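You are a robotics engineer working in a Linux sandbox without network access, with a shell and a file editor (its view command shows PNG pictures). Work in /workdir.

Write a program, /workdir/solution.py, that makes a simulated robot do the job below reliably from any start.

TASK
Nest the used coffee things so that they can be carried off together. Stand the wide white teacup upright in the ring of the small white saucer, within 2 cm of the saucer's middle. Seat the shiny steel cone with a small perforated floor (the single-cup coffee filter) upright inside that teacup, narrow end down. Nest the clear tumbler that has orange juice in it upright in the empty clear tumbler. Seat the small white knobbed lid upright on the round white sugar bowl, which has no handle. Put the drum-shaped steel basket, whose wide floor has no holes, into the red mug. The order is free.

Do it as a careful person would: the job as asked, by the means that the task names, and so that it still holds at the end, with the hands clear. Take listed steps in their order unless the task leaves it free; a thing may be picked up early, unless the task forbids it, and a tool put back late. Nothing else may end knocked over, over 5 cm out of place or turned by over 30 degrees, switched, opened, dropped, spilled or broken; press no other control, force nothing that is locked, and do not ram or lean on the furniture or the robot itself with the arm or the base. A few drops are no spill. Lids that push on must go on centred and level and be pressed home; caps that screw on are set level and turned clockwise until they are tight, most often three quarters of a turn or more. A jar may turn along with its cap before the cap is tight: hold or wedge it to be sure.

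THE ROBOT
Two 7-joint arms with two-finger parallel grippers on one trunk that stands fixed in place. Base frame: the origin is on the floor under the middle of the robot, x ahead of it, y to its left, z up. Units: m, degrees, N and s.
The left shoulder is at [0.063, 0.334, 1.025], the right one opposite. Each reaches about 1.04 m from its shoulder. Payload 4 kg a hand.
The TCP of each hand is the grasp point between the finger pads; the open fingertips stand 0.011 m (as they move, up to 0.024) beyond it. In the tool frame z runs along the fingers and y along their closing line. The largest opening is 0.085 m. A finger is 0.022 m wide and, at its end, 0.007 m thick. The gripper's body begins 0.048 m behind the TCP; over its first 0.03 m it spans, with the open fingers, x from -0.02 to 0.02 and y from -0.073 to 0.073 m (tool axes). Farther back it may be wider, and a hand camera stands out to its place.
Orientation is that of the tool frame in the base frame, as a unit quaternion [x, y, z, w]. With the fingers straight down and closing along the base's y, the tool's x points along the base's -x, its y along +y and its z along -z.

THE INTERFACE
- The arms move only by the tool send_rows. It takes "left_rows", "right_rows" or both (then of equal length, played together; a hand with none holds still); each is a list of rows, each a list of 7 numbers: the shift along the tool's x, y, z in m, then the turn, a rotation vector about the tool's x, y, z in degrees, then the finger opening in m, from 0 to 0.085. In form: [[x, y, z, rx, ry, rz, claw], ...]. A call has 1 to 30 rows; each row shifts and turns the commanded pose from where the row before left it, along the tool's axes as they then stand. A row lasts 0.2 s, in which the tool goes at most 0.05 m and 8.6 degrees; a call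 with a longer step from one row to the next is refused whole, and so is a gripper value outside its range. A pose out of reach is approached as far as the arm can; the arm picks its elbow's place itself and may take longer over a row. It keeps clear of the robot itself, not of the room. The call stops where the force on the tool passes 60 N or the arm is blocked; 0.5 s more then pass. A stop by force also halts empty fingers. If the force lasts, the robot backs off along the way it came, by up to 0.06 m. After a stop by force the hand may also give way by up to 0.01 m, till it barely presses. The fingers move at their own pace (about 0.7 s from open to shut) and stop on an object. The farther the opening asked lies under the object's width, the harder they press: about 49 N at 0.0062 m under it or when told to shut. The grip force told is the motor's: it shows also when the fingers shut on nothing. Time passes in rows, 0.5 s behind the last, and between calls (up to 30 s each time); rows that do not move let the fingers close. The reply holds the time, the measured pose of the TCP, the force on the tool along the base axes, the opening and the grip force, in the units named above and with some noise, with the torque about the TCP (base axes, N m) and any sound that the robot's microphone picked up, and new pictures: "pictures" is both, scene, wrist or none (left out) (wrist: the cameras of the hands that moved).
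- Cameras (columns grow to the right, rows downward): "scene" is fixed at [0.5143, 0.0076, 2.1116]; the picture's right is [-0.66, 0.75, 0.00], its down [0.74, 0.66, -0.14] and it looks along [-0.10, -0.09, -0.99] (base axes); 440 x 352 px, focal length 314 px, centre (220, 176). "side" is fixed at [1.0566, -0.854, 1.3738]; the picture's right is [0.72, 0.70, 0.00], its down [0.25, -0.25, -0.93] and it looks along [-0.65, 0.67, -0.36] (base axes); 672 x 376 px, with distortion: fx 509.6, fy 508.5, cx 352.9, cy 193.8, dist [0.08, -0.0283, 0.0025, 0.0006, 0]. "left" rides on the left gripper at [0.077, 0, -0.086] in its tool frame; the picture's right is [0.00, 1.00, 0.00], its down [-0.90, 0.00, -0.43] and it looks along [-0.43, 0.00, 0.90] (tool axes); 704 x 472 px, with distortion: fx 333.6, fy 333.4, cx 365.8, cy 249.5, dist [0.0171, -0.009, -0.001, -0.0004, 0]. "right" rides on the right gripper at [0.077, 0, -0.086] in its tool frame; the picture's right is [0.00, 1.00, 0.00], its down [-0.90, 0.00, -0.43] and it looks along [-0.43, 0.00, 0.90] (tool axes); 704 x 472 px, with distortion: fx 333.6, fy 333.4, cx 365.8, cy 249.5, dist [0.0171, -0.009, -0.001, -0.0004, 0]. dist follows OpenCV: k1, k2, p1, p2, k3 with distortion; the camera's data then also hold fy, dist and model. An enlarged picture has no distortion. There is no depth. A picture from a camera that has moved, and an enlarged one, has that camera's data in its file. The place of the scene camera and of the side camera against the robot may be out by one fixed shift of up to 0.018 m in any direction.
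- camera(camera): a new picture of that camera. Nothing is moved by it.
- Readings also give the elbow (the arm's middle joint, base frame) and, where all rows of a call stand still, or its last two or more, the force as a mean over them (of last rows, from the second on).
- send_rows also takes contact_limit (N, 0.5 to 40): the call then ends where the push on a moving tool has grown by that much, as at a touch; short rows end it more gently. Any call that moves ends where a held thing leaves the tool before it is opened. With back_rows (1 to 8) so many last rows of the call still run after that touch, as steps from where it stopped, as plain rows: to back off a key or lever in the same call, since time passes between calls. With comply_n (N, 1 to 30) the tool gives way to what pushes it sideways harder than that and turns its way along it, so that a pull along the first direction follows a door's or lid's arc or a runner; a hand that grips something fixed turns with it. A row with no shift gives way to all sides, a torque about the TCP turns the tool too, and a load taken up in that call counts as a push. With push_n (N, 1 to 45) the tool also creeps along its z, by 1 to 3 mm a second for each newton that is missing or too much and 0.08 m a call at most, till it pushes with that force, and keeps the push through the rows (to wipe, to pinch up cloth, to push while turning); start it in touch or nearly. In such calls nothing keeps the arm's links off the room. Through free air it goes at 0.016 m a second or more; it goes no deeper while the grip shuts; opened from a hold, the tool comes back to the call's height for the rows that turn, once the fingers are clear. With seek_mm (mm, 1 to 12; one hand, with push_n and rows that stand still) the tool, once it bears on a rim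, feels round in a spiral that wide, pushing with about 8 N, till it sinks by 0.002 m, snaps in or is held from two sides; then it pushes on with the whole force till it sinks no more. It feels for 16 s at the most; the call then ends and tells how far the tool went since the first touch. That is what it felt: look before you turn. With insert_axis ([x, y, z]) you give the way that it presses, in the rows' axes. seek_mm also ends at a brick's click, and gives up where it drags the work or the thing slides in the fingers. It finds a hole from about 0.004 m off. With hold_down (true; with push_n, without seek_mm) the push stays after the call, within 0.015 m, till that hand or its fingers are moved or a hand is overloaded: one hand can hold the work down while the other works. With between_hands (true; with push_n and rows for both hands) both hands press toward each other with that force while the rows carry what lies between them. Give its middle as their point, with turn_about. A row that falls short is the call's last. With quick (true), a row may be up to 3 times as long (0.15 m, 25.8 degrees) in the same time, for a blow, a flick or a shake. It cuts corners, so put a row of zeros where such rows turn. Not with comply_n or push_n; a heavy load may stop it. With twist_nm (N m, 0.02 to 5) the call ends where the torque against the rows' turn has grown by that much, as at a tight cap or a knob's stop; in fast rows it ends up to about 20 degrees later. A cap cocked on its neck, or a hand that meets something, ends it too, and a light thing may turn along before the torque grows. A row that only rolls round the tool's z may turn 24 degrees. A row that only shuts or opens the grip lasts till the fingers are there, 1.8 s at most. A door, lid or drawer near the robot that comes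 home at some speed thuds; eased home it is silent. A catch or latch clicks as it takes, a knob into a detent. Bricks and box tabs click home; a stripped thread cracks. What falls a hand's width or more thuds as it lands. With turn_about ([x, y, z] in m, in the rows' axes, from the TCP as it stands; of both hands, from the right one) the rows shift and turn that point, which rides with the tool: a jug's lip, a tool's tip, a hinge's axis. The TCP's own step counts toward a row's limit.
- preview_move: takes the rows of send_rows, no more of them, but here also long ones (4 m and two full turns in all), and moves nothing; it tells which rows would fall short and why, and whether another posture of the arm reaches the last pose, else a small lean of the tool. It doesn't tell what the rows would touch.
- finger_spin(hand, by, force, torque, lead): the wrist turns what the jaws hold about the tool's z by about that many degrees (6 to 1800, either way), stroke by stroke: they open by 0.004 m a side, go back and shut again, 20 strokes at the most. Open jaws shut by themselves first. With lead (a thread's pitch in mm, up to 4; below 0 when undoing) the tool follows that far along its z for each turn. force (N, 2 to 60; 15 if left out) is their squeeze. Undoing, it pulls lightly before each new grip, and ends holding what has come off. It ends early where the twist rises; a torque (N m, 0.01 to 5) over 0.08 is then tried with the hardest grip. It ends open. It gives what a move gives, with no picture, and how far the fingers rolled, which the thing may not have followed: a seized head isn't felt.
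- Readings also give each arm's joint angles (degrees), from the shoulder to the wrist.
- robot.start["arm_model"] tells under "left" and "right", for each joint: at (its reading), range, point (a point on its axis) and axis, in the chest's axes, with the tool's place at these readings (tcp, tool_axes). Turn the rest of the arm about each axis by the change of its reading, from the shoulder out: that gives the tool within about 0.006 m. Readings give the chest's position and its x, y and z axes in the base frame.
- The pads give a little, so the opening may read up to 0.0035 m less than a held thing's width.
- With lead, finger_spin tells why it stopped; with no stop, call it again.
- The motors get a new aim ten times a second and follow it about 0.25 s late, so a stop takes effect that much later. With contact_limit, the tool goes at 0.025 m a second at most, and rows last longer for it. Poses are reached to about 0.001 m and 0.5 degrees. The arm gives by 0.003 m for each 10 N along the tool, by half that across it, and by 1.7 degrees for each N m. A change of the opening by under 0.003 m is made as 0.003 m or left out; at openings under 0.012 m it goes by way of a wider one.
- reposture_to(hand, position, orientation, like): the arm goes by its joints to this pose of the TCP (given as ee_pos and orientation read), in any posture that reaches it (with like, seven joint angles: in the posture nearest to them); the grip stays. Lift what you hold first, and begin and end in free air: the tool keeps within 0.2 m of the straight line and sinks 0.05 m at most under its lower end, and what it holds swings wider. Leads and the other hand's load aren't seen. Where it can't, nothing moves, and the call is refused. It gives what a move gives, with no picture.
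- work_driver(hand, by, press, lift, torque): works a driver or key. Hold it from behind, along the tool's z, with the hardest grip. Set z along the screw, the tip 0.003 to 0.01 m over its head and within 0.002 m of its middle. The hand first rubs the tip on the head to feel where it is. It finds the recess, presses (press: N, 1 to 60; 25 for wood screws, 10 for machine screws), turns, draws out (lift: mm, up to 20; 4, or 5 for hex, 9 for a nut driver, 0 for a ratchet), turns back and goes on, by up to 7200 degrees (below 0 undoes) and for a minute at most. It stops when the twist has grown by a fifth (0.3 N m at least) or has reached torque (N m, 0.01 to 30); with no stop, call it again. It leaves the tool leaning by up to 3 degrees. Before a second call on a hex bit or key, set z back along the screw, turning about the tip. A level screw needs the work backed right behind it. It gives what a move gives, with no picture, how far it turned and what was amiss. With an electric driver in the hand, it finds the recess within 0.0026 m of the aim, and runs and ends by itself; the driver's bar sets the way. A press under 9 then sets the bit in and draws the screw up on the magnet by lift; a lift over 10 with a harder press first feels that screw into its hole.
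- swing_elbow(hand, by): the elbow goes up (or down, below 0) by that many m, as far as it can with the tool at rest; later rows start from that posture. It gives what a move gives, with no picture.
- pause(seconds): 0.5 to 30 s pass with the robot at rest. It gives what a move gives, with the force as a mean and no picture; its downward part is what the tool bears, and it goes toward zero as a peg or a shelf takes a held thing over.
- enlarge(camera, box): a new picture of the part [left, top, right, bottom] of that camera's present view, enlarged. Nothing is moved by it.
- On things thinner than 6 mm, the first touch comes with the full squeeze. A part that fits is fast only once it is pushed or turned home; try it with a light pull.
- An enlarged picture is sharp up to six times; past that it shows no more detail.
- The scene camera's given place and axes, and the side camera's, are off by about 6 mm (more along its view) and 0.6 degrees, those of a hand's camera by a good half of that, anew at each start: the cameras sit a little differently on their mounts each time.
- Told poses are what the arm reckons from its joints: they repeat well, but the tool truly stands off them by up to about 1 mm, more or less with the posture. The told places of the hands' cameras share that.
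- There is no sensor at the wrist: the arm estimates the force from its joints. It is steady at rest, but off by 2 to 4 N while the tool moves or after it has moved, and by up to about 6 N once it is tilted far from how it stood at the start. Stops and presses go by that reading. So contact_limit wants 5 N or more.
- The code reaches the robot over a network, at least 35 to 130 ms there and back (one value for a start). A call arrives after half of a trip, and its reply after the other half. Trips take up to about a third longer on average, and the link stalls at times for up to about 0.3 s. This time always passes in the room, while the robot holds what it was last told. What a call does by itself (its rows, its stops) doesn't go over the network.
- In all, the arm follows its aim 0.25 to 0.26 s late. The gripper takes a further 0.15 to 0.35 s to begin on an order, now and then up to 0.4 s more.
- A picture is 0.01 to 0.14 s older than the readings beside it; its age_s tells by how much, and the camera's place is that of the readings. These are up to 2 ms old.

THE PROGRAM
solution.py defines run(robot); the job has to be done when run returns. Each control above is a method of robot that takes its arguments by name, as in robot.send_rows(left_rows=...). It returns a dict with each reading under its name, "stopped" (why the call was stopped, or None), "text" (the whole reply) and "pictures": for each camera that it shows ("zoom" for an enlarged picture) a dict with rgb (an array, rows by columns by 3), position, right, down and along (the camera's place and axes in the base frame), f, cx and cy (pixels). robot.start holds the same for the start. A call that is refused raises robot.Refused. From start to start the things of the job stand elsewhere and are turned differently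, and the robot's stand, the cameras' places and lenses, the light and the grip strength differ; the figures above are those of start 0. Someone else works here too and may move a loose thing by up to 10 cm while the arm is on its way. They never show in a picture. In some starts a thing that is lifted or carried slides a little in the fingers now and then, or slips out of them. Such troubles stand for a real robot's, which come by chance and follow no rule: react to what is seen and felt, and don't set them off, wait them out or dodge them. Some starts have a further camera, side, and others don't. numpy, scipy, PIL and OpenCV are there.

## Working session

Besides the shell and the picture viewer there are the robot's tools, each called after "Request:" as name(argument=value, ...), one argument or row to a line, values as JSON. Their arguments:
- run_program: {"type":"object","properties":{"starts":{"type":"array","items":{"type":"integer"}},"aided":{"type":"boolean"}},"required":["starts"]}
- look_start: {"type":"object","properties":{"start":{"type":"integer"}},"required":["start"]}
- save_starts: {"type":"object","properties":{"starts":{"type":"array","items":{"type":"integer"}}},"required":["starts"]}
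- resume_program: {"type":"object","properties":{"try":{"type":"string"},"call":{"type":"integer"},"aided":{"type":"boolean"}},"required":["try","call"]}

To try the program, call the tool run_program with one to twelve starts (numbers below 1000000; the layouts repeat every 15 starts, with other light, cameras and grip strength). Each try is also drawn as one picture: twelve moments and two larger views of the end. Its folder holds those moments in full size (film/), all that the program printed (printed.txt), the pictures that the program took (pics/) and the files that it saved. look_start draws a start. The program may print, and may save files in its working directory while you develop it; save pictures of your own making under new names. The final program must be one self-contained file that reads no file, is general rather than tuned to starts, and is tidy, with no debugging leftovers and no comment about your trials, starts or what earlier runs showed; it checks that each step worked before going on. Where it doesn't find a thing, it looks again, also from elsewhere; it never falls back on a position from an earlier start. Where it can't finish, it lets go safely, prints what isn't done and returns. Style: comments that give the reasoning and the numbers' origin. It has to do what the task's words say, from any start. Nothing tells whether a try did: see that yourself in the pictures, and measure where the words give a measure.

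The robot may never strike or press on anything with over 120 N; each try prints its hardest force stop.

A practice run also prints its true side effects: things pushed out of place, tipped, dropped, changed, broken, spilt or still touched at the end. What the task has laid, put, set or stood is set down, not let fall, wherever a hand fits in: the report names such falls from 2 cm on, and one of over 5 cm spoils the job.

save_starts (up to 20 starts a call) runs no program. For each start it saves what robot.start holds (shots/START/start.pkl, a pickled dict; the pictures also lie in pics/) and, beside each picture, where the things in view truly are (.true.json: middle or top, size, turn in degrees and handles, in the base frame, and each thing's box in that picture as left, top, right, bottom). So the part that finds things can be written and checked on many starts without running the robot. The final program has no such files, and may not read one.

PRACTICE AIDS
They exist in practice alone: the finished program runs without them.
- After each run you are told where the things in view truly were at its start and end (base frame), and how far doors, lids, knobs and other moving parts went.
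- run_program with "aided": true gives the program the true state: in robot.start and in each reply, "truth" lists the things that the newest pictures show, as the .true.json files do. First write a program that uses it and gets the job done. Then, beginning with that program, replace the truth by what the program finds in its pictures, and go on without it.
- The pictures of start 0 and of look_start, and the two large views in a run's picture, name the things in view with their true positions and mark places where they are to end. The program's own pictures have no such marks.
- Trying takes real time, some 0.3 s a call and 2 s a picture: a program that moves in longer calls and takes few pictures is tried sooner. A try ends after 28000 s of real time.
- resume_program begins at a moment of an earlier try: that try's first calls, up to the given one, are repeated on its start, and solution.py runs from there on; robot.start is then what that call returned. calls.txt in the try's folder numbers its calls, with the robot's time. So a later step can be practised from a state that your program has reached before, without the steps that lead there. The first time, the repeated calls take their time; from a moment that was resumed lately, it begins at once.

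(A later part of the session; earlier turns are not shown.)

```bash
cd /workdir && wc -l src/*.py tools/*.py && cat src/a_geometry.py src/b_vision.py
```

```text
  108 src/a_geometry.py
  127 src/b_vision.py
  138 src/c_search.py
  133 src/d_hand.py
   91 src/e_plan.py
  278 src/f_job.py
   69 tools/base.py
   29 tools/ex1.py
   49 tools/ex2.py
   12 tools/ex3.py
   27 tools/ex4.py
   55 tools/ex5.py
   29 tools/ex6.py
   75 tools/harness.py
   18 tools/load.py
   11 tools/mont.py
   96 tools/mot.py
   37 tools/prof.py
   12 tools/survey9.py
   84 tools/vis.py
 1478 total
"""Nest the used coffee things.

All nine things are round, so each is found by the circles that its edges draw in the pictures of
the hand cameras. Every move of a thing goes the same way: look, grip, lift, look at how it hangs,
look at its host, lower it by feel, let go, and look whether it sits. A step that fails is begun
again from what is then seen. Units are m, degrees and N, in the base frame.
"""
from collections import namedtuple
from itertools import combinations, product

import cv2
import numpy as np
from scipy import ndimage
from scipy.spatial.transform import Rotation

UP = np.array([0.0, 0.0, 1.0])

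# ---------------------------------------------------------------------------------------------
# The things
# ---------------------------------------------------------------------------------------------

# Sizes as triangulated from hand camera pictures. rings: (radius, height over the foot) of the
# circles that show as edges, the rim first. handle: (reach from the axis, height of its top).
Shape = namedtuple("Shape", "label radius height rings handle", defaults=[None])
GLASS_RINGS = [(0.0400, 0.0910), (0.0374, 0.0910), (0.0350, 0.0090)]
SHAPES = {
    "saucer": Shape("saucer", 0.075, 0.021, [(0.0747, 0.0200)]),
    "teacup": Shape("teacup", 0.044, 0.0624, [(0.0440, 0.0620), (0.0412, 0.0620)], (0.069, 0.055)),
    "bowl": Shape("sugar bowl", 0.0445, 0.065, [(0.0387, 0.0650), (0.0353, 0.0650), (0.0448, 0.0310)]),
    "lid": Shape("lid", 0.0395, 0.036, [(0.0392, 0.0090), (0.0090, 0.0320)]),
    "mug": Shape("red mug", 0.040, 0.095, [(0.0384, 0.0945), (0.0360, 0.0945)], (0.077, 0.082)),
    "juice": Shape("tumbler with juice", 0.040, 0.092, GLASS_RINGS),
    "glass": Shape("empty tumbler", 0.040, 0.092, GLASS_RINGS),
    "cone": Shape("cone filter", 0.0345, 0.026,
                  [(0.0330, 0.0255), (0.0280, 0.0165), (0.0192, 0.0070)]),
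    "drum": Shape("drum basket", 0.0345, 0.0234, [(0.0330, 0.0225), (0.0245, 0.0020)]),
}


def unit(v):
    return v / np.linalg.norm(v, axis=-1, keepdims=True)


def heading(degrees):
    """The level unit vector, or vectors, at that angle from the base's x."""
    a = np.radians(degrees)
    return np.stack([np.cos(a), np.sin(a), np.zeros_like(a)], axis=-1)


def bearing(v):
    return np.degrees(np.arctan2(v[1], v[0]))


def apart(a, b):
    """The distance as seen from above."""
    return np.linalg.norm((a - b)[..., :2], axis=-1)


def turn_between(a, b):
    """The least rotation that brings direction a onto direction b."""
    return Rotation.align_vectors(b, a)[0].as_matrix()


class Thing:
    """Where a thing is: the middle of its foot, its axis and the bearing of its handle."""

    def __init__(self, kind, foot, axis=UP, handle=None):
        self.kind, self.shape = kind, SHAPES[kind]
        self.foot, self.axis, self.handle = np.array(foot, float), np.array(axis, float), handle

    def at(self, height):
        return self.foot + height * self.axis

    @property
    def top(self):
        return self.at(self.shape.height)

    @property
    def tilt(self):
        return np.degrees(np.arccos(min(1.0, self.axis[2])))


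# ---------------------------------------------------------------------------------------------
# The hand's shape
# ---------------------------------------------------------------------------------------------

CAMERA_IN_TOOL = np.array([0.077, 0.0, -0.086])
OPEN = 0.085


def fingertip(gap):
    """How far the fingertips stand beyond the TCP: they swing on 0.057 m links, from 0.024 m
    when nearly shut to 0.011 m when open."""
    return 0.024 - 0.0572 * (1 - np.sqrt(1 - ((gap - 0.012) / 0.1144) ** 2))


def box_corners(xs, ys, zs):
    return np.array(list(product(xs, ys, zs)))


def finger_parts(gap):
    """Both fingers as convex pieces (their corners in the tool frame): pad, knuckle and link."""
    end, inner = fingertip(gap), gap / 2
    sections = [box_corners((-0.011, 0.011), (inner, inner + 0.011), [end]),
                box_corners((-0.012, 0.012), (inner, inner + 0.014), [end - 0.033]),
                box_corners((-0.018, 0.018), (inner - 0.002, inner + 0.026), [end - 0.050]),
                box_corners((-0.020, 0.020), (0.005, 0.073), [-0.070])]
    return [np.vstack(pair) * [1, side, 1] for pair in zip(sections, sections[1:]) for side in (1, -1)]


# ---------------------------------------------------------------------------------------------
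# Seeing
# ---------------------------------------------------------------------------------------------

class View:
    """A hand camera's picture, with its geometry and the directions of its edges."""

    def __init__(self, picture, hand, tcp, tool, gap, mount):
        self.rgb, self.hand = picture["rgb"], hand
        self.matrix = np.array([[picture["f"], 0, picture["cx"]],
                                [0, picture.get("fy", picture["f"]), picture["cy"]], [0, 0, 1.0]])
        self.distortion = np.array(picture.get("dist", np.zeros(5)), float)
        self.told_place = np.array(picture["position"], float)
        self.told_axes = Rotation.from_matrix(
            np.column_stack([picture["right"], picture["down"], picture["along"]])).as_matrix()
        self.set_mount(mount)
        # In logarithms an edge is as strong in shade as in light; 16 levels keep the grain of
        # the darkest parts down.
        self.log = np.log(self.rgb.astype(np.float32) + 16)
        self.edges = edge_directions(self.log)
        self.free = np.ones(self.rgb.shape[:2], np.float32)
        for part in finger_parts(gap):
            self.hide(tcp + part @ tool.T)

    def set_mount(self, mount):
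        """Correct the told pose by a shift and a turn (radians) in the camera's own axes."""
        self.place = self.told_place + self.told_axes @ mount[:3]
        self.axes = self.told_axes @ Rotation.from_rotvec(mount[3:]).as_matrix()

    def hide(self, points):
        """Leave out the part of the picture that the hull of these points covers."""
        hull = cv2.convexHull(self.project(points).astype(np.int32))
        cv2.fillConvexPoly(self.free, hull, 0)
        cv2.polylines(self.free, [hull], True, 0, 6)

    def project(self, points):
        c = ((points - self.place) @ self.axes).astype(np.float32)
        # The lens model holds only near the picture, so far points are kept just outside of it.
        x, y = (np.clip(c[..., i] / np.maximum(c[..., 2], 1e-3), -1.6, 1.6) for i in (0, 1))
        k1, k2, p1, p2, k3 = self.distortion.tolist()
        (fx, _, cx), (_, fy, cy), _ = self.matrix.tolist()
        r2 = x * x + y * y
        k = 1 + r2 * (k1 + r2 * (k2 + r2 * k3))
        return np.stack([fx * (x * k + 2 * p1 * x * y + p2 * (r2 + 2 * x * x)) + cx,
                         fy * (y * k + 2 * p2 * x * y + p1 * (r2 + 2 * y * y)) + cy], axis=-1)

    def rays(self, pixels):
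        flat = cv2.undistortPoints(np.array(pixels, float).reshape(-1, 1, 2), self.matrix, self.distortion)
        return np.column_stack([flat.reshape(-1, 2), np.ones(len(flat))])

    def sees(self, point):
        """Whether the point is in the picture and seen from less than 50 degrees off the plumb."""
        return unit(self.place - point)[2] > 0.64 and sample(self.free, self.project(point[None])) > 0.5

    def along_edges(self, pixels, tangents):
        """For each pixel, how well an edge runs along the tangent (-1 to 1), and whether it is in view."""
        u, v = tangents[..., 0], tangents[..., 1]
        field, free = sample(self.edges, pixels), sample(self.free, pixels)
        return free * (field[..., 0] * (v * v - u * u) - field[..., 1] * 2 * u * v) / (u * u + v * v + 1e-9), free


def sample(image, pixels):
    values = cv2.remap(image, pixels.reshape(-1, pixels.shape[-2], 2), None, cv2.INTER_LINEAR)
    return values.reshape(pixels.shape[:-1] + image.shape[2:])


def edge_directions(image):
    """The direction across the edge at each pixel, as cosine and sine of twice its angle.

    Dividing by the contrast round about lets a faint rim count like a strong one, and still leaves
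    a crest on the edge's middle. Slopes under 2 % a pixel are grain and fade out.
    """
    du, dv = cv2.Scharr(image, -1, 1, 0) / 32, cv2.Scharr(image, -1, 0, 1) / 32
    uu, vv, uv = (du * du).mean(2), (dv * dv).mean(2), (du * dv).mean(2)
    power = uu + vv
    scale = 0.7 * power + 0.3 * cv2.GaussianBlur(power, (0, 0), 2.0) + 0.02 ** 2
    return np.dstack([(uu - vv) / scale, 2 * uv / scale])


def circles(rings, feet, axes, count=72):
    """Points on the rings for each pose: an array of poses by rings by count by 3."""
    first = unit(np.cross([0.0, 1.0, 0.0], axes))
    turn = heading(np.linspace(0, 360, count, endpoint=False))
    spokes = turn @ np.stack([first, np.cross(axes, first), axes], axis=1)
    radii, heights = np.array(rings).T[:, :, None, None]
    return feet[:, None, None] + radii * spokes[:, None] + heights * axes[:, None, None]


def ring_evidence(rings, feet, axes, views):
    """For each pose, how well the rings lie on edges: about 0.7 for a match and 0 for granite."""
    points, total, seen = circles(rings, feet, axes), 0.0, 0.0
    for view in views:
        pixels = view.project(points)
        agree, free = view.along_edges(pixels, np.roll(pixels, 1, 2) - np.roll(pixels, -1, 2))
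        total, seen = total + agree.mean((1, 2)), seen + free.mean((1, 2))
    # The added fifth of a view keeps a short arc from scoring like a whole ring.
    return total / (seen + 0.2)


def fit(thing, views, shift, rise=0.0, tilt=0.0):
    """The pose near the thing's that fits the views best, and its evidence.

    shift, rise and tilt tell how far the pose may well be off. A cloud of poses is drawn, then
    drawn again round its best members, which copes with the side peaks that double edges make.
    """
    rings, pivot = thing.shape.rings, thing.shape.rings[0][1]
    spread = np.array([shift, shift, rise, np.radians(tilt), np.radians(tilt)])
    random = np.random.default_rng(0)
    size = 150 * 2 ** (np.count_nonzero(spread) - 2)

    def poses(steps):
        axes = unit(thing.axis + (steps * spread)[:, 3:] @ np.eye(3)[:2])
        return thing.at(pivot) + (steps * spread)[:, :3] - pivot * axes, axes

    best = np.zeros((1, 5))
    steps = random.normal(size=(4 * size, 5))
    for _ in range(9):
        steps = np.vstack([best, steps * (spread > 0)])
        # The small pull toward the first guess settles what the picture leaves open.
        merit = ring_evidence(rings, *poses(steps), views) - 0.004 * (steps ** 2).sum(1)
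        best = steps[np.argsort(-merit)[:size // 12]]
        steps = best[random.integers(len(best), size=size)] + 0.7 * random.multivariate_normal(
            np.zeros(5), np.cov(best.T) + 1e-4 * np.eye(5), size)
    feet, axes = poses(best.mean(0, keepdims=True))
    return Thing(thing.kind, feet[0], axes[0], thing.handle), ring_evidence(rings, feet, axes, views)[0]
```

```bash
cd /workdir && cat src/c_search.py src/d_hand.py
```

```text
def calibrate(views):
    """Each camera's true place on its mount, and the counter's height, from the granite's speckle.

    A speck that two pictures show must come out at one point of the counter. The unknowns are held
    to the errors stated for this robot: 3 mm and 0.3 degrees for a mount, and a fraction of a
    millimetre for each posture of the arm. Returns (mounts, height), or None with too few specks.
    """
    sift = cv2.SIFT_create(nfeatures=2500, contrastThreshold=0.012, enable_precise_upscale=True)
    specks = []
    for view in views:
        # Vivid colour is cloth or crockery, which lies above the counter.
        stone = cv2.cvtColor(cv2.blur(view.rgb, (9, 9)), cv2.COLOR_RGB2HSV)[..., 1] < 170
        keys, looks = sift.detectAndCompute(cv2.cvtColor(view.rgb, cv2.COLOR_RGB2GRAY),
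                                            (stone * view.free).astype(np.uint8))
        specks.append((view.rays([key.pt for key in keys]), looks) if len(keys) > 1 else None)
    pairs, rays = [], []
    for a, b in combinations([i for i, found in enumerate(specks) if found], 2):
        matches = [first for first, second in cv2.BFMatcher().knnMatch(specks[a][1], specks[b][1], k=2)
                   if first.distance < 0.7 * second.distance]
        for match in sorted(matches, key=lambda m: m.distance)[:150]:
            pairs.append((a, b))
            rays.append((specks[a][0][match.queryIdx], specks[b][0][match.trainIdx]))
    if len(pairs) < 200:
        return None
    pairs, rays = np.array(pairs), np.array(rays)
    is_right = [int(view.hand == "right") for view in views]
    told_places = np.array([view.told_place for view in views])
    told_axes = np.array([view.told_axes for view in views])

    def misses(x):
        """In pixels. x holds the height, the two mounts and each view's own error."""
        fixes = x[1:13].reshape(2, 6)[is_right] + x[13:].reshape(-1, 6)
        places = (told_places + np.einsum("nij,nj->ni", told_axes, fixes[:, :3]))[pairs]
        axes = (told_axes @ Rotation.from_rotvec(fixes[:, 3:]).as_matrix())[pairs]
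        ways = np.einsum("nkij,nkj->nki", axes, rays)
        depths = (x[0] - places[..., 2]) / ways[..., 2]
        hits = places + ways * depths[..., None]
        return (hits[:, 0, :2] - hits[:, 1, :2]) / depths.mean(1, keepdims=True) * views[0].matrix[0, 0]

    def agreeing(x, pixels):
        return np.count_nonzero(np.linalg.norm(misses(x), axis=1) < pixels)

    prior = np.r_[np.inf, np.tile(np.repeat([0.003, 0.005], 3), 2),
                  np.tile(np.repeat([0.0004, 0.0007], 3), len(views))] ** -2.0
    x = max((np.r_[height, np.zeros(len(prior) - 1)] for height in np.arange(0.6, 1.1, 0.005)),
            key=lambda guess: agreeing(guess, 8))
    # Gauss-Newton steps, each less forgiving of false matches than the last.
    for noise in (8, 4, 2, 1, 0.5, 0.3, 0.3, 0.3):
        miss = misses(x)
        weights = np.repeat(1 / (noise ** 2 + (miss ** 2).sum(1)), 2)
        slopes = np.array([(misses(x + nudge) - miss).ravel() / 1e-6 for nudge in 1e-6 * np.eye(len(x))])
        x = x - np.linalg.solve((slopes * weights) @ slopes.T + np.diag(prior),
                                (slopes * weights) @ miss.ravel() + prior * x)
    return ({"left": x[1:7], "right": x[7:13]}, x[0]) if agreeing(x, 1) >= 200 else None


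def rim_candidates(shape, views, counter, middle, reach):
    """The likeliest places on the counter, within reach (x, y) of the middle, for that shape's rim."""
    cell, (radius, height) = 0.0015, shape.rings[0]
    x, y = (np.arange(m - r - radius, m + r + radius, cell) for m, r in zip(middle, reach))
    plane = np.stack([*np.meshgrid(x, y), np.full((len(y), len(x)), counter + height)], axis=-1)
    # Redrawn on the rim's plane, the rim is the same circle in every view, so the views add up.
    total = np.zeros(plane.shape, np.float32)
    for view in views:
        pixels = view.project(plane)
        free = cv2.erode(sample(view.free, pixels), None) * (unit(view.place - plane)[..., 2] > 0.64)
        total += np.dstack([edge_directions(sample(view.log, pixels)), np.ones_like(free)]) * free[..., None]
    half = int(radius / cell) + 3
    v, u = np.mgrid[-half:half + 1, -half:half + 1] * cell
    band = np.exp(-0.5 * ((np.hypot(u, v) - radius) / 0.001) ** 2)
    twice = 2 * np.arctan2(v, u)
    cosine, sine, seen = (cv2.filter2D(total[..., i], -1, band * wave / band.sum(), borderType=cv2.BORDER_CONSTANT)
                          for i, wave in enumerate((np.cos(twice), np.sin(twice), 1.0)))
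    score = (cosine + sine) / (seen + 0.5)
    peaks = (score == ndimage.maximum_filter(score, 21)) & (score > 0.2)
    return (plane[peaks] - height * UP)[np.argsort(-score[peaks])[:6]]


def colour_share(points, normals, views, test):
    """The share of these surface points, where they face a camera, whose colour passes the test."""
    passed = weight = 0.0
    for view in views:
        pixels = view.project(points)
        facing = sample(view.free, pixels) * np.maximum(0, (unit(view.place - points) * normals).sum(1))
        passed += (facing * test(*(sample(view.rgb, pixels).T + 10.0))).sum()
        weight += facing.sum()
    return passed / (weight + 1e-6)


def colours_fit(thing, views):
    """Mug and tumblers have rims of nearly one size, and the juice is as wide as a basket, so colour decides.

    On granite, red is under 1.5 times green and green under 1.5 times blue, whatever the light.
    """
    spokes = heading(np.arange(0, 360, 15))
    red = colour_share(thing.at(0.06) + 0.039 * spokes, spokes, views,
                       lambda r, g, b: (r > 1.5 * g) & (r * b > 1.15 * g * g))
    orange = colour_share(thing.at(0.015) + 0.012 * spokes, UP, views,
                          lambda r, g, b: (r > 3 * b) & (g > 1.5 * b))
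    if thing.kind == "mug":
        return red > 0.5
    return red < 0.5 and (orange > 0.5) == (thing.kind == "juice")


def handle_bearing(cup, views):
    """From above, the teacup's handle is a strap 0.01 m wide whose two edges run out from the wall."""
    reach, height = cup.shape.handle
    bearings = np.arange(0, 360, 3)
    out, across = heading(bearings)[:, None], heading(bearings + 90)[:, None]
    along = np.linspace(cup.shape.radius + 0.005, reach - 0.007, 8)[:, None]
    score = 0.0
    for view, side in product(views, (0.005, -0.005)):
        points = cup.at(height - 0.004) + along * out + side * across
        pixels = view.project(points)
        score += view.along_edges(pixels, view.project(points + 0.002 * out) - pixels)[0].sum(1)
    return bearings[np.argmax(ndimage.gaussian_filter1d(score, 1, mode="wrap"))]


def search(kind, views, counter, middle, reach, others):
    """The thing of that kind that these views show upright on the counter, clear of the others, or None."""
    # The right thing scores 0.5 to 1.1; granite and things of another size stay under 0.45.
    best, best_score = None, 0.45
    for foot in rim_candidates(SHAPES[kind], views, counter, middle, reach):
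        showing = [view for view in views if view.sees(foot + SHAPES[kind].height * UP)]
        if len(showing) < 2 or any(apart(foot, other.foot) < other.shape.radius for other in others):
            continue
        thing, score = fit(Thing(kind, foot), showing, 0.002)
        # The baskets share their flange: only the rings inside of it tell them apart.
        twin = {"cone": "drum", "drum": "cone"}.get(kind)
        if twin and fit(Thing(twin, foot), showing, 0.002)[1] > score:
            continue
        if score > best_score and colours_fit(thing, showing):
            best, best_score = thing, score
            if kind == "teacup":
                thing.handle = handle_bearing(thing, showing)
    return best


# ---------------------------------------------------------------------------------------------
# Moving
# ---------------------------------------------------------------------------------------------

UPPER_ARM, FOREARM, WRIST = 0.4208, 0.3143, 0.3095  # link lengths, from the robot's arm model
SHOULDERS = {"left": np.array([0.063, 0.334, 1.025]), "right": np.array([0.063, -0.334, 1.025])}
FINGERS_DOWN = np.diag([-1.0, 1.0, -1.0])


class Setback(Exception):
    """A step did not work out; the job goes on from a fresh look."""


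def tool_frame(yaw, pitch=0.0, roll=0.0):
    """Fingers down, turned by yaw. Pitch tips them toward the camera's side, roll toward a finger's."""
    return (Rotation.from_euler("z", yaw, degrees=True).as_matrix() @ FINGERS_DOWN
            @ Rotation.from_euler("YX", [pitch, roll], degrees=True).as_matrix())


class Hand:
    """One arm, moved to poses that are given in the base frame."""

    def __init__(self, robot, name):
        self.robot, self.name, self.shoulder = robot, name, SHOULDERS[name]
        self.side = np.sign(self.shoulder[1])
        self.mount = np.zeros(6)
        self.read(robot.start)
        self.gap_asked = min(self.gap, OPEN)
        self.carried = None  # kind, foot and axis of the held thing in the tool frame

    def read(self, reply):
        self.tcp = np.array(reply[self.name + "_ee_pos"], float)
        self.tool = Rotation.from_quat(reply[self.name + "_orientation"]).as_matrix()
        self.gap = reply[self.name + "_finger_gap"]

    @property
    def load(self):
        """The held thing as it now hangs, or None."""
        if self.carried:
            kind, foot, axis = self.carried
            return Thing(kind, self.tcp + self.tool @ foot, self.tool @ axis)
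        return None

    @load.setter
    def load(self, thing):
        self.carried = thing and (thing.kind, (thing.foot - self.tcp) @ self.tool, thing.axis @ self.tool)

    def pose_for(self, foot, tool):
        """TCP and tool axes, near those given, at which the load stands upright with its foot there."""
        _, foot_in_tool, axis_in_tool = self.carried
        tool = turn_between(tool @ axis_in_tool, UP) @ tool
        return foot - tool @ foot_in_tool, tool

    def view(self, reply=None):
        reply = reply or self.robot.camera(camera=self.name)
        return View(reply["pictures"][self.name], self.name, self.tcp, self.tool, self.gap, self.mount)

    def angles(self, tcp, tool):
        """Yaw, pitch and roll. The wrist's stop lies where the yaw is the arm's own bearing, so the
        yaw is counted up from there and a turn between two poses never crosses it."""
        yaw, pitch, roll = Rotation.from_matrix(tool @ FINGERS_DOWN).as_euler("ZYX", degrees=True)
        arm = bearing(tcp - self.shoulder)
        return np.array([arm + (yaw - arm) % 360, pitch, -roll])

    def reaches(self, tcp, tool):
        """With the elbow up: the arm stays just short of straight, the wrist within its 117 degrees of bend."""
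        to_wrist = tcp - WRIST * tool[:, 2] - self.shoulder
        span = np.linalg.norm(to_wrist)
        if not 0.3 < span < UPPER_ARM + FOREARM - 0.01:
            return False
        slope = np.arcsin(to_wrist[2] / span) - np.arccos(
            (FOREARM ** 2 + span ** 2 - UPPER_ARM ** 2) / (2 * FOREARM * span))
        forearm = np.cos(slope) * heading(bearing(to_wrist)) + np.sin(slope) * UP
        return forearm @ tool[:, 2] > np.cos(np.radians(114))

    def leaned(self, tcp, tool):
        """The tool's axes, with the fingers leaning outward as little as it takes to reach the point."""
        hinge = heading(bearing(tcp - self.shoulder) - 90)
        for lean in range(0, 40, 2):
            tried = Rotation.from_rotvec(lean * hinge, degrees=True).as_matrix() @ tool
            if self.reaches(tcp, tried):
                return tried
        return tool

    def send(self, rows, **options):
        """Play the rows; returns why they were stopped, or None."""
        for first in range(0, len(rows), 30):
            reply = self.robot.send_rows(**{self.name + "_rows": rows[first:first + 30]}, **options)
            self.read(reply)
            if reply["stopped"]:
                return reply["stopped"]
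        return None

    def rows_to(self, tcp, tool, shares):
        """Rows that end at these shares of the straight way to the pose."""
        start, goal = self.angles(self.tcp, self.tool), self.angles(tcp, tool)
        rows, place, axes = [], self.tcp, self.tool
        for share in shares:
            next_place = self.tcp + share * (tcp - self.tcp)
            next_axes = tool_frame(*(start + share * (goal - start)))
            turn = Rotation.from_matrix(axes.T @ next_axes).as_rotvec(degrees=True)
            rows.append([*((next_place - place) @ axes).tolist(), *turn.tolist(), float(self.gap_asked)])
            place, axes = next_place, next_axes
        return rows

    def move(self, tcp, tool=None, step=0.045):
        """Go through free air, by at most that step a row."""
        tool = self.leaned(tcp, self.tool if tool is None else tool)
        turn = np.abs(self.angles(tcp, tool) - self.angles(self.tcp, self.tool)).sum()
        count = max(np.linalg.norm(tcp - self.tcp) / step, turn / 8.4)
        # A load is eased in and out, on a cosine whose top speed is pi / 2 times its mean.
        count = int(count * (np.pi / 2 if self.carried else 1)) + 1
        shares = np.arange(1, count + 1) / count
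        stopped = self.send(self.rows_to(tcp, tool, (1 - np.cos(np.pi * shares)) / 2 if self.carried else shares))
        if stopped:
            raise Setback(f"the {self.name} arm was stopped: {stopped}")
        if np.linalg.norm(tcp - self.tcp) > 0.01:
            raise Setback(f"the {self.name} arm fell short")

    def feel(self, tcp, tool=None, step=0.002):
        """Go slowly till the pose or a touch; returns whether something was touched.

        6 N lies just above the noise of the force reading.
        """
        count = int(np.linalg.norm(tcp - self.tcp) / step) + 1
        rows = self.rows_to(tcp, self.tool if tool is None else tool, np.arange(1, count + 1) / count)
        return bool(self.send(rows, contact_limit=6))

    def fingers(self, gap):
        self.gap_asked = gap
        self.send([[0, 0, 0, 0, 0, 0, gap]] * 3)
```

```bash
cd /workdir && cat src/e_plan.py src/f_job.py
```

```text
# ---------------------------------------------------------------------------------------------
# Planning
# ---------------------------------------------------------------------------------------------

# How a thing is taken and where it ends. The hand aims at the point that lies `height` over the
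# thing's foot and `aside` from its axis, and puts that point `depth` beyond the TCP. The fingers
# come with the opening `enter` and go to `hold`; `width` is what they then read. `seat` is the
# height of the seated foot over the host's foot; the hand lets go `spare` above that.
Move = namedtuple("Move", "host height aside depth roll pitches enter hold width seat spare")
MOVES = {
    # No finger fits between a basket and its host, so the fingers spread inside the basket. Their
    # joints give, which makes a soft hold that the opening does not show. The tips go as deep as
    # the basket's floor or taper allows, where the upright wall bears on their backs.
    "cone": Move("teacup", 0.0145, 0.0, fingertip(0.037), 0, (0, 10), 0.020, 0.037, None, 0.007, 0.0),
    # The teacup is wider than the hand opens: pinch its wall, 0.018 m deep and rolled with its flare.
    "teacup": Move("saucer", 0.0624, 0.0425, 0.006, 8, (0,), 0.020, 0.0, 0.004, 0.006, 0.0),
    # The knob lies 0.01 m up the pads, which keeps the tips off the lid's dome.
    "lid": Move("bowl", 0.031, 0.0, 0.014, 0, (10, 20), 0.040, 0.0, 0.019, 0.058, 0.0),
    # The basket's flange wedges in the mug 0.027 m under the rim. The knuckles would meet the rim
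    # 0.006 m before that, so it slides the last 0.009 m by itself.
    "drum": Move("mug", 0.0064, 0.0, fingertip(0.037), 0, (0, 10), 0.020, 0.037, None, 0.0446, 0.009),
    # The tumblers hardly taper, so one sinks only 0.018 m into the other.
    "juice": Move("glass", 0.080, 0.0, 0.0, 0, (0, 15), OPEN, 0.0, 0.079, 0.074, 0.0),
}

# The gripper's body, its camera and the box opposite, as points in the tool frame.
HAND_BODY = np.vstack([box_corners((-0.02, 0.02), (-0.04, 0.0, 0.04), [-0.048]),
                       box_corners((-0.055, 0.0, 0.05, 0.10), (-0.035, 0.035), [-0.075])])


def hand_points(tcp, tool, gap):
    return tcp + np.vstack(finger_parts(gap) + [HAND_BODY]) @ tool.T


def clearance(points, thing, body=True):
    """How far the points stay from the thing's handle and body, each taken as an upright cylinder."""
    cylinders = [(thing.foot, thing.shape.radius, thing.shape.height)] if body else []
    if thing.shape.handle:
        reach, height = thing.shape.handle
        if thing.handle is None:
            cylinders.append((thing.foot, reach, height))
        else:
            cylinders.append((thing.foot + (reach - 0.015) * heading(thing.handle), 0.015, height))
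    return min((np.maximum(apart(points, foot) - radius, points[:, 2] - foot[2] - height).min()
                for foot, radius, height in cylinders), default=np.inf)


def grip_pose(thing, yaw, pitch, side):
    """TCP and tool axes that take the thing; side tells at which finger a pinched thing hangs."""
    move, lean = MOVES[thing.kind], turn_between(UP, thing.axis)
    tool = lean @ tool_frame(yaw, pitch, -side * move.roll)
    aim = thing.at(move.height) - side * move.aside * lean @ tool_frame(yaw)[:, 1]
    return aim - move.depth * tool[:, 2], tool


def pose_cost(hand, tcp, tool, gap, handled, others):
    """Low for a pose with room round the hand and the wrist far from its stop; infinite out of reach."""
    yaw = hand.angles(tcp, tool)[0] - bearing(tcp - hand.shoulder)
    # Reach is also needed 0.02 m higher, where the fingers or the load come free.
    if abs(yaw - 180) > 150 or not hand.reaches(tcp + 0.02 * UP, tool):
        return np.inf
    points = hand_points(tcp, tool, gap)
    room = min([clearance(points, other) for other in others] + [clearance(points, handled, False)])
    return (max(0.0, 0.03 - room) / 0.01) ** 2 + ((yaw - 180) / 120) ** 2


def seated(kind, host):
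    return Thing(kind, host.at(MOVES[kind].seat))


def plan(hands, thing, host, others):
    """The best hand, pitch and side for a move, with the yaws for taking and for placing."""
    move, goal = MOVES[thing.kind], seated(thing.kind, host)
    yaws = np.arange(0, 360, 15)
    best_cost, best = np.inf, None
    for hand, pitch, side in product(hands, move.pitches, (1, -1) if move.aside else (1,)):
        take, put = (np.array([pose_cost(hand, *grip_pose(at, yaw, pitch, side), move.enter, handled, rest)
                               for yaw in yaws])
                     for at, handled, rest in ((thing, thing, others + [host]), (goal, host, others)))
        turn = (yaws[:, None] - yaws + 180) % 360 - 180
        stretch = sum(apart(at.foot, hand.shoulder) for at in (thing, host))
        # A basket's soft hold is surest with upright fingers.
        cost = take[:, None] + put + (turn / 120) ** 2 + 3 * stretch + (0.5 * pitch if move.width is None else 0)
        first, second = np.unravel_index(np.argmin(cost), cost.shape)
        if cost[first, second] < best_cost:
            best_cost, best = cost[first, second], (hand, pitch, side, yaws[first], yaws[second])
    if best is None:
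        raise Setback(f"no hand reaches both the {thing.shape.label} and the {host.shape.label}")
    return best


# ---------------------------------------------------------------------------------------------
# The job
# ---------------------------------------------------------------------------------------------

# The left hand's poses for the survey (x, y, z, yaw, pitch); the right hand takes their mirror
# images. They show each place in reach two to five times. The differing yaws and pitches are what
# separates a camera's mounting error from the counter's height.
SURVEY = [(0.50, 0.08, 1.24, 120, 30), (0.55, 0.07, 1.24, 180, 22), (0.48, 0.28, 1.20, 180, 0),
          (0.42, 0.38, 1.22, 215, 45), (0.48, 0.52, 1.24, 145, 20), (0.46, 0.54, 1.24, 225, 15),
          (0.48, 0.52, 1.24, 270, 22)]
PARK = (0.33, 0.48, 1.22, 180, 25)  # out of the other arm's way and over the tallest stack
WORKSPACE = ((0.55, 0.0), (0.32, 0.85))  # middle and half size of what the arms reach
HOVER = 0.09  # from this far over its grip, a thing shows whole past the fingers
SHIFTED = 0.10  # how far the other worker may have moved a thing


class Job:
    def __init__(self, robot):
        self.robot = robot
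        self.hands = [Hand(robot, name) for name in SHOULDERS]
        self.counter = None
        self.things = {}  # each kind where it was last seen
        self.missing = set(SHAPES)  # kinds that have to be looked for before they are used
        self.done = set()  # kinds that were seen to sit in their hosts

    # -- what is known

    def riders(self, kind):
        """The kind itself and all that sits in or on it."""
        return {kind}.union(*(self.riders(rider) for rider in self.done if MOVES[rider].host == kind))

    def others(self, *kinds):
        left_out = set().union(*map(self.riders, kinds))
        return [thing for kind, thing in self.things.items() if kind not in left_out]

    def note(self, thing):
        self.things[thing.kind] = thing
        self.missing.discard(thing.kind)
        for rider in self.done:
            if MOVES[rider].host == thing.kind:
                self.note(seated(rider, thing))

    # -- getting about

    def safe_height(self, hand, goal):
        """The TCP's height at which hand and load pass over all that is, or may now be, near the way."""
        load, way = hand.load, np.linspace(hand.tcp, goal, 20)
        # Hand and load reach 0.07 m to the side; they hang by up to 0.024 m or the load's height.
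        tops = [thing.top[2] for thing in (self.others(load.kind) if load else self.others())
                if apart(way, thing.foot).min() < thing.shape.radius + 0.07 + SHIFTED]
        hang = max(0.024, hand.tcp[2] - load.foot[2]) if load else 0.024
        return max(tops + [self.counter or 0.0]) + hang + 0.015

    def travel(self, hand, tcp, tool):
        """Go to the point, or to the safe height over it."""
        height = self.safe_height(hand, tcp)
        if hand.tcp[2] < height - 0.005:
            hand.move(np.r_[hand.tcp[:2], height], step=0.03)
        hand.move(np.r_[tcp[:2], max(tcp[2], height)], tool)

    def go_mirrored(self, hand, pose, shift=(0.0, 0.0, 0.0)):
        x, y, z, yaw, pitch = pose
        self.travel(hand, np.array([x, hand.side * y, z]) + shift, tool_frame(hand.side * yaw, pitch))

    def park(self, hand):
        if np.linalg.norm(hand.tcp * [1, hand.side, 1] - PARK[:3]) > 0.02:
            self.go_mirrored(hand, PARK)

    def make_way_for(self, hand):
        self.park(next(other for other in self.hands if other is not hand))

    def sight(self, hand, point, tool, height):
        """A picture with the point right before the camera, where fingers and load don't hide it."""
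        beside = point - tool[:, 0] * (CAMERA_IN_TOOL[0] - 0.005)
        self.travel(hand, beside + tool[:, 2] * (height - beside[2]) / tool[2, 2], tool)
        return hand.view()

    # -- looking

    def survey(self, shift=(0.0, 0.0, 0.0), views=()):
        """Look over the whole counter with both hands, for all that is missing."""
        views = list(views)
        for hand in self.hands:
            self.make_way_for(hand)
            hand.gap_asked = OPEN
            for pose in SURVEY:
                self.go_mirrored(hand, pose, shift)
                views.append(hand.view())
        if self.counter is None:
            calibration = calibrate(views)
            if calibration is None:
                return
            mounts, self.counter = calibration
            for hand in self.hands:
                hand.mount = mounts[hand.name]
            for view in views:
                view.set_mount(mounts[view.hand])
        for kind in SHAPES:
            if kind in self.missing:
                self.pick_out(kind, views, *WORKSPACE)

    def pick_out(self, kind, views, middle, reach):
        known = [other for other in self.others(kind) if other.kind not in self.missing]
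        thing = search(kind, views, self.counter, middle, reach, known)
        if thing:
            self.note(thing)

    def look_around(self, hand, kind):
        """Look for a thing from three places over where it last was."""
        last = self.things[kind]
        tool = hand.tool if hand.load else tool_frame(bearing(last.foot - hand.shoulder) + 180, 20)
        ahead = heading(bearing(tool[:, 0]))
        views = []
        for along, across in ((-0.08, -0.04), (0.0, 0.04), (0.06, -0.04)):
            point = np.r_[last.foot[:2], self.counter + 0.05] + along * ahead + across * np.cross(UP, ahead)
            views.append(self.sight(hand, point, tool, self.counter + 0.24))
            hide_load(views[-1], hand.load)
        self.pick_out(kind, views, last.foot[:2], (SHIFTED + 0.05,) * 2)

    def locate(self, kind):
        """The thing as last seen; if it is missing, look near its last place, then everywhere, twice."""
        if kind in self.missing and kind in self.things:
            hand = min(self.hands, key=lambda h: apart(h.shoulder, self.things[kind].foot))
            self.make_way_for(hand)
            hand.gap_asked = OPEN
            self.look_around(hand, kind)
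        for shift in ((-0.04, 0.05, 0.0), (-0.02, -0.05, -0.02)):
            if kind in self.missing:
                self.survey(shift)
        if kind in self.missing:
            raise Setback(f"the {SHAPES[kind].label} is not to be seen")
        return self.things[kind]

    def still_there(self, kind, view, least=0.42):
        """Whether a close picture shows the thing within a few millimetres of its place, which it refines."""
        thing, score = fit(self.things[kind], [view], 0.003)
        if score < least:
            self.missing.add(kind)
            return False
        self.note(thing)
        return True

    def check_load(self, hand, view):
        """Measure how the load hangs, and leave it out of the picture."""
        expected = hand.load
        move = MOVES[expected.kind]
        thing, score = fit(expected, [view], 0.003, 0.003, 4)
        if (score < 0.2) if move.width is None else (hand.gap < move.width - 0.003):
            self.lose_load(hand)
            raise Setback(f"the {expected.shape.label} is no longer in the hand")
        if thing.tilt > 8 or np.linalg.norm(thing.top - expected.top) > 0.004:
            hand.load = thing
        hide_load(view, hand.load)

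    def lose_load(self, hand):
        load, hand.load = hand.load, None
        self.note(Thing(load.kind, np.r_[load.foot[:2], self.counter]))
        self.missing.add(load.kind)

    def inspect(self, hand, kind):
        """Look from two places whether the thing sits in its host."""
        goal = seated(kind, self.things[MOVES[kind].host])
        views = [hand.view(), self.sight(hand, goal.top, hand.tool, goal.top[2] + 0.08)]
        thing, score = fit(goal, views, 0.004, 0.004, 5)
        self.note(thing)
        if score < 0.3:
            self.missing.add(kind)
        elif apart(thing.foot, goal.foot) < 0.008 and abs(thing.foot[2] - goal.foot[2]) < 0.012 and thing.tilt < 12:
            self.done.add(kind)

    # -- handling

    def take(self, hand, kind, yaw, pitch, side):
        move = MOVES[kind]
        hand.gap_asked = move.enter
        tcp, tool = grip_pose(self.things[kind], yaw, pitch, side)
        self.travel(hand, tcp + HOVER * UP, tool)
        # The second look is from where the fingertips are just clear of the thing's top.
        for height in (HOVER, 0.035):
            if np.linalg.norm(tcp + height * UP - hand.tcp) > 0.01:
                hand.move(tcp + height * UP, tool, step=0.03)
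            if not self.still_there(kind, hand.view(), 0.42 if height == HOVER else 0.3):
                raise Setback(f"the {SHAPES[kind].label} is not where it was")
            tcp, tool = grip_pose(self.things[kind], yaw, pitch, side)
        hand.move(tcp + 0.027 * UP, tool)
        hand.feel(tcp, tool, step=0.004)
        if hand.tcp[2] > tcp[2] + 0.003:
            self.missing.add(kind)
            raise Setback(f"the fingers met something over the {SHAPES[kind].label}")
        hand.fingers(move.hold)
        if move.width and abs(hand.gap - move.width) > 0.003:
            hand.fingers(move.enter)
            self.missing.add(kind)
            raise Setback(f"the fingers did not close on the {SHAPES[kind].label}")
        hand.load = self.things[kind]
        hand.move(hand.tcp + 0.02 * UP, step=0.008)
        self.check_load(hand, hand.view())

    def put(self, hand, kind, yaw, pitch, side):
        move = MOVES[kind]
        host = self.things[move.host]
        tool = grip_pose(seated(kind, host), yaw, pitch, side)[1]
        view = self.sight(hand, host.top, tool, hand.pose_for(host.top + 0.015 * UP, tool)[0][2])
        self.check_load(hand, view)
        if not self.still_there(move.host, view):
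            self.look_around(hand, move.host)
            raise Setback(f"the {host.shape.label} is not where it was")
        host = self.things[move.host]
        self.travel(hand, *hand.pose_for(host.top + 0.015 * UP, tool))
        hand.move(*hand.pose_for(host.top + 0.008 * UP, tool), step=0.02)
        self.check_load(hand, hand.view())
        hand.move(*hand.pose_for(host.top + 0.005 * UP, tool))
        seat = seated(kind, host).foot
        if move.width is None:
            hand.feel(*hand.pose_for(seat + move.spare * UP, tool), step=0.004)
        else:
            hand.feel(*hand.pose_for(seat - 0.006 * UP, tool))
        if hand.load.foot[2] > seat[2] + move.spare + 0.007:
            raise Setback(f"the {SHAPES[kind].label} did not go into the {host.shape.label}")
        if kind == "juice":
            hand.send([[0, 0, 0, *(hand.tool[2] * 1.0).tolist(), 0.0]] * 14, push_n=4, insert_axis=(-hand.tool[2]).tolist())
        self.let_go(hand)

    def let_go(self, hand):
        load = hand.load
        hand.fingers(MOVES[load.kind].enter)
        hand.load = None
        self.note(load)
        hand.move(hand.tcp + 0.03 * UP, step=0.01)
        hand.move(hand.tcp + (HOVER - 0.03) * UP)

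    def put_back(self, hand):
        origin = self.things[hand.load.kind]
        tcp, tool = hand.pose_for(origin.foot, hand.tool)
        self.travel(hand, tcp, tool)
        hand.move(tcp + 0.02 * UP, tool, step=0.02)
        hand.feel(tcp - (0.004 * UP if MOVES[origin.kind].width else 0.0), tool)
        self.let_go(hand)

    def transfer(self, kind):
        thing, host = self.locate(kind), self.locate(MOVES[kind].host)
        hand, pitch, side, take_yaw, put_yaw = plan(self.hands, thing, host, self.others(kind, host.kind))
        self.make_way_for(hand)
        try:
            self.take(hand, kind, take_yaw, pitch, side)
            self.put(hand, kind, put_yaw, pitch, side)
        finally:
            if hand.load:
                self.put_back(hand)
        self.inspect(hand, kind)

    def work(self):
        self.survey(views=[hand.view(self.robot.start) for hand in self.hands])
        for kind in MOVES:
            for _ in range(4):
                if kind not in self.done:
                    try:
                        self.transfer(kind)
                    except Setback as setback:
                        print(f"Setback: {setback}.")
        for hand in self.hands:
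            self.park(hand)


def hide_load(view, load):
    if load:
        outline = [(load.shape.radius, 0.0), (load.shape.radius, load.shape.rings[0][1])]
        view.hide(circles(outline, load.foot[None], load.axis[None], 24).reshape(-1, 3))


def run(robot):
    job = Job(robot)
    job.work()
    for kind, move in MOVES.items():
        if kind not in job.done:
            print(f"Not done: the {SHAPES[kind].label} is not seated in or on the {SHAPES[move.host].label}.")
```

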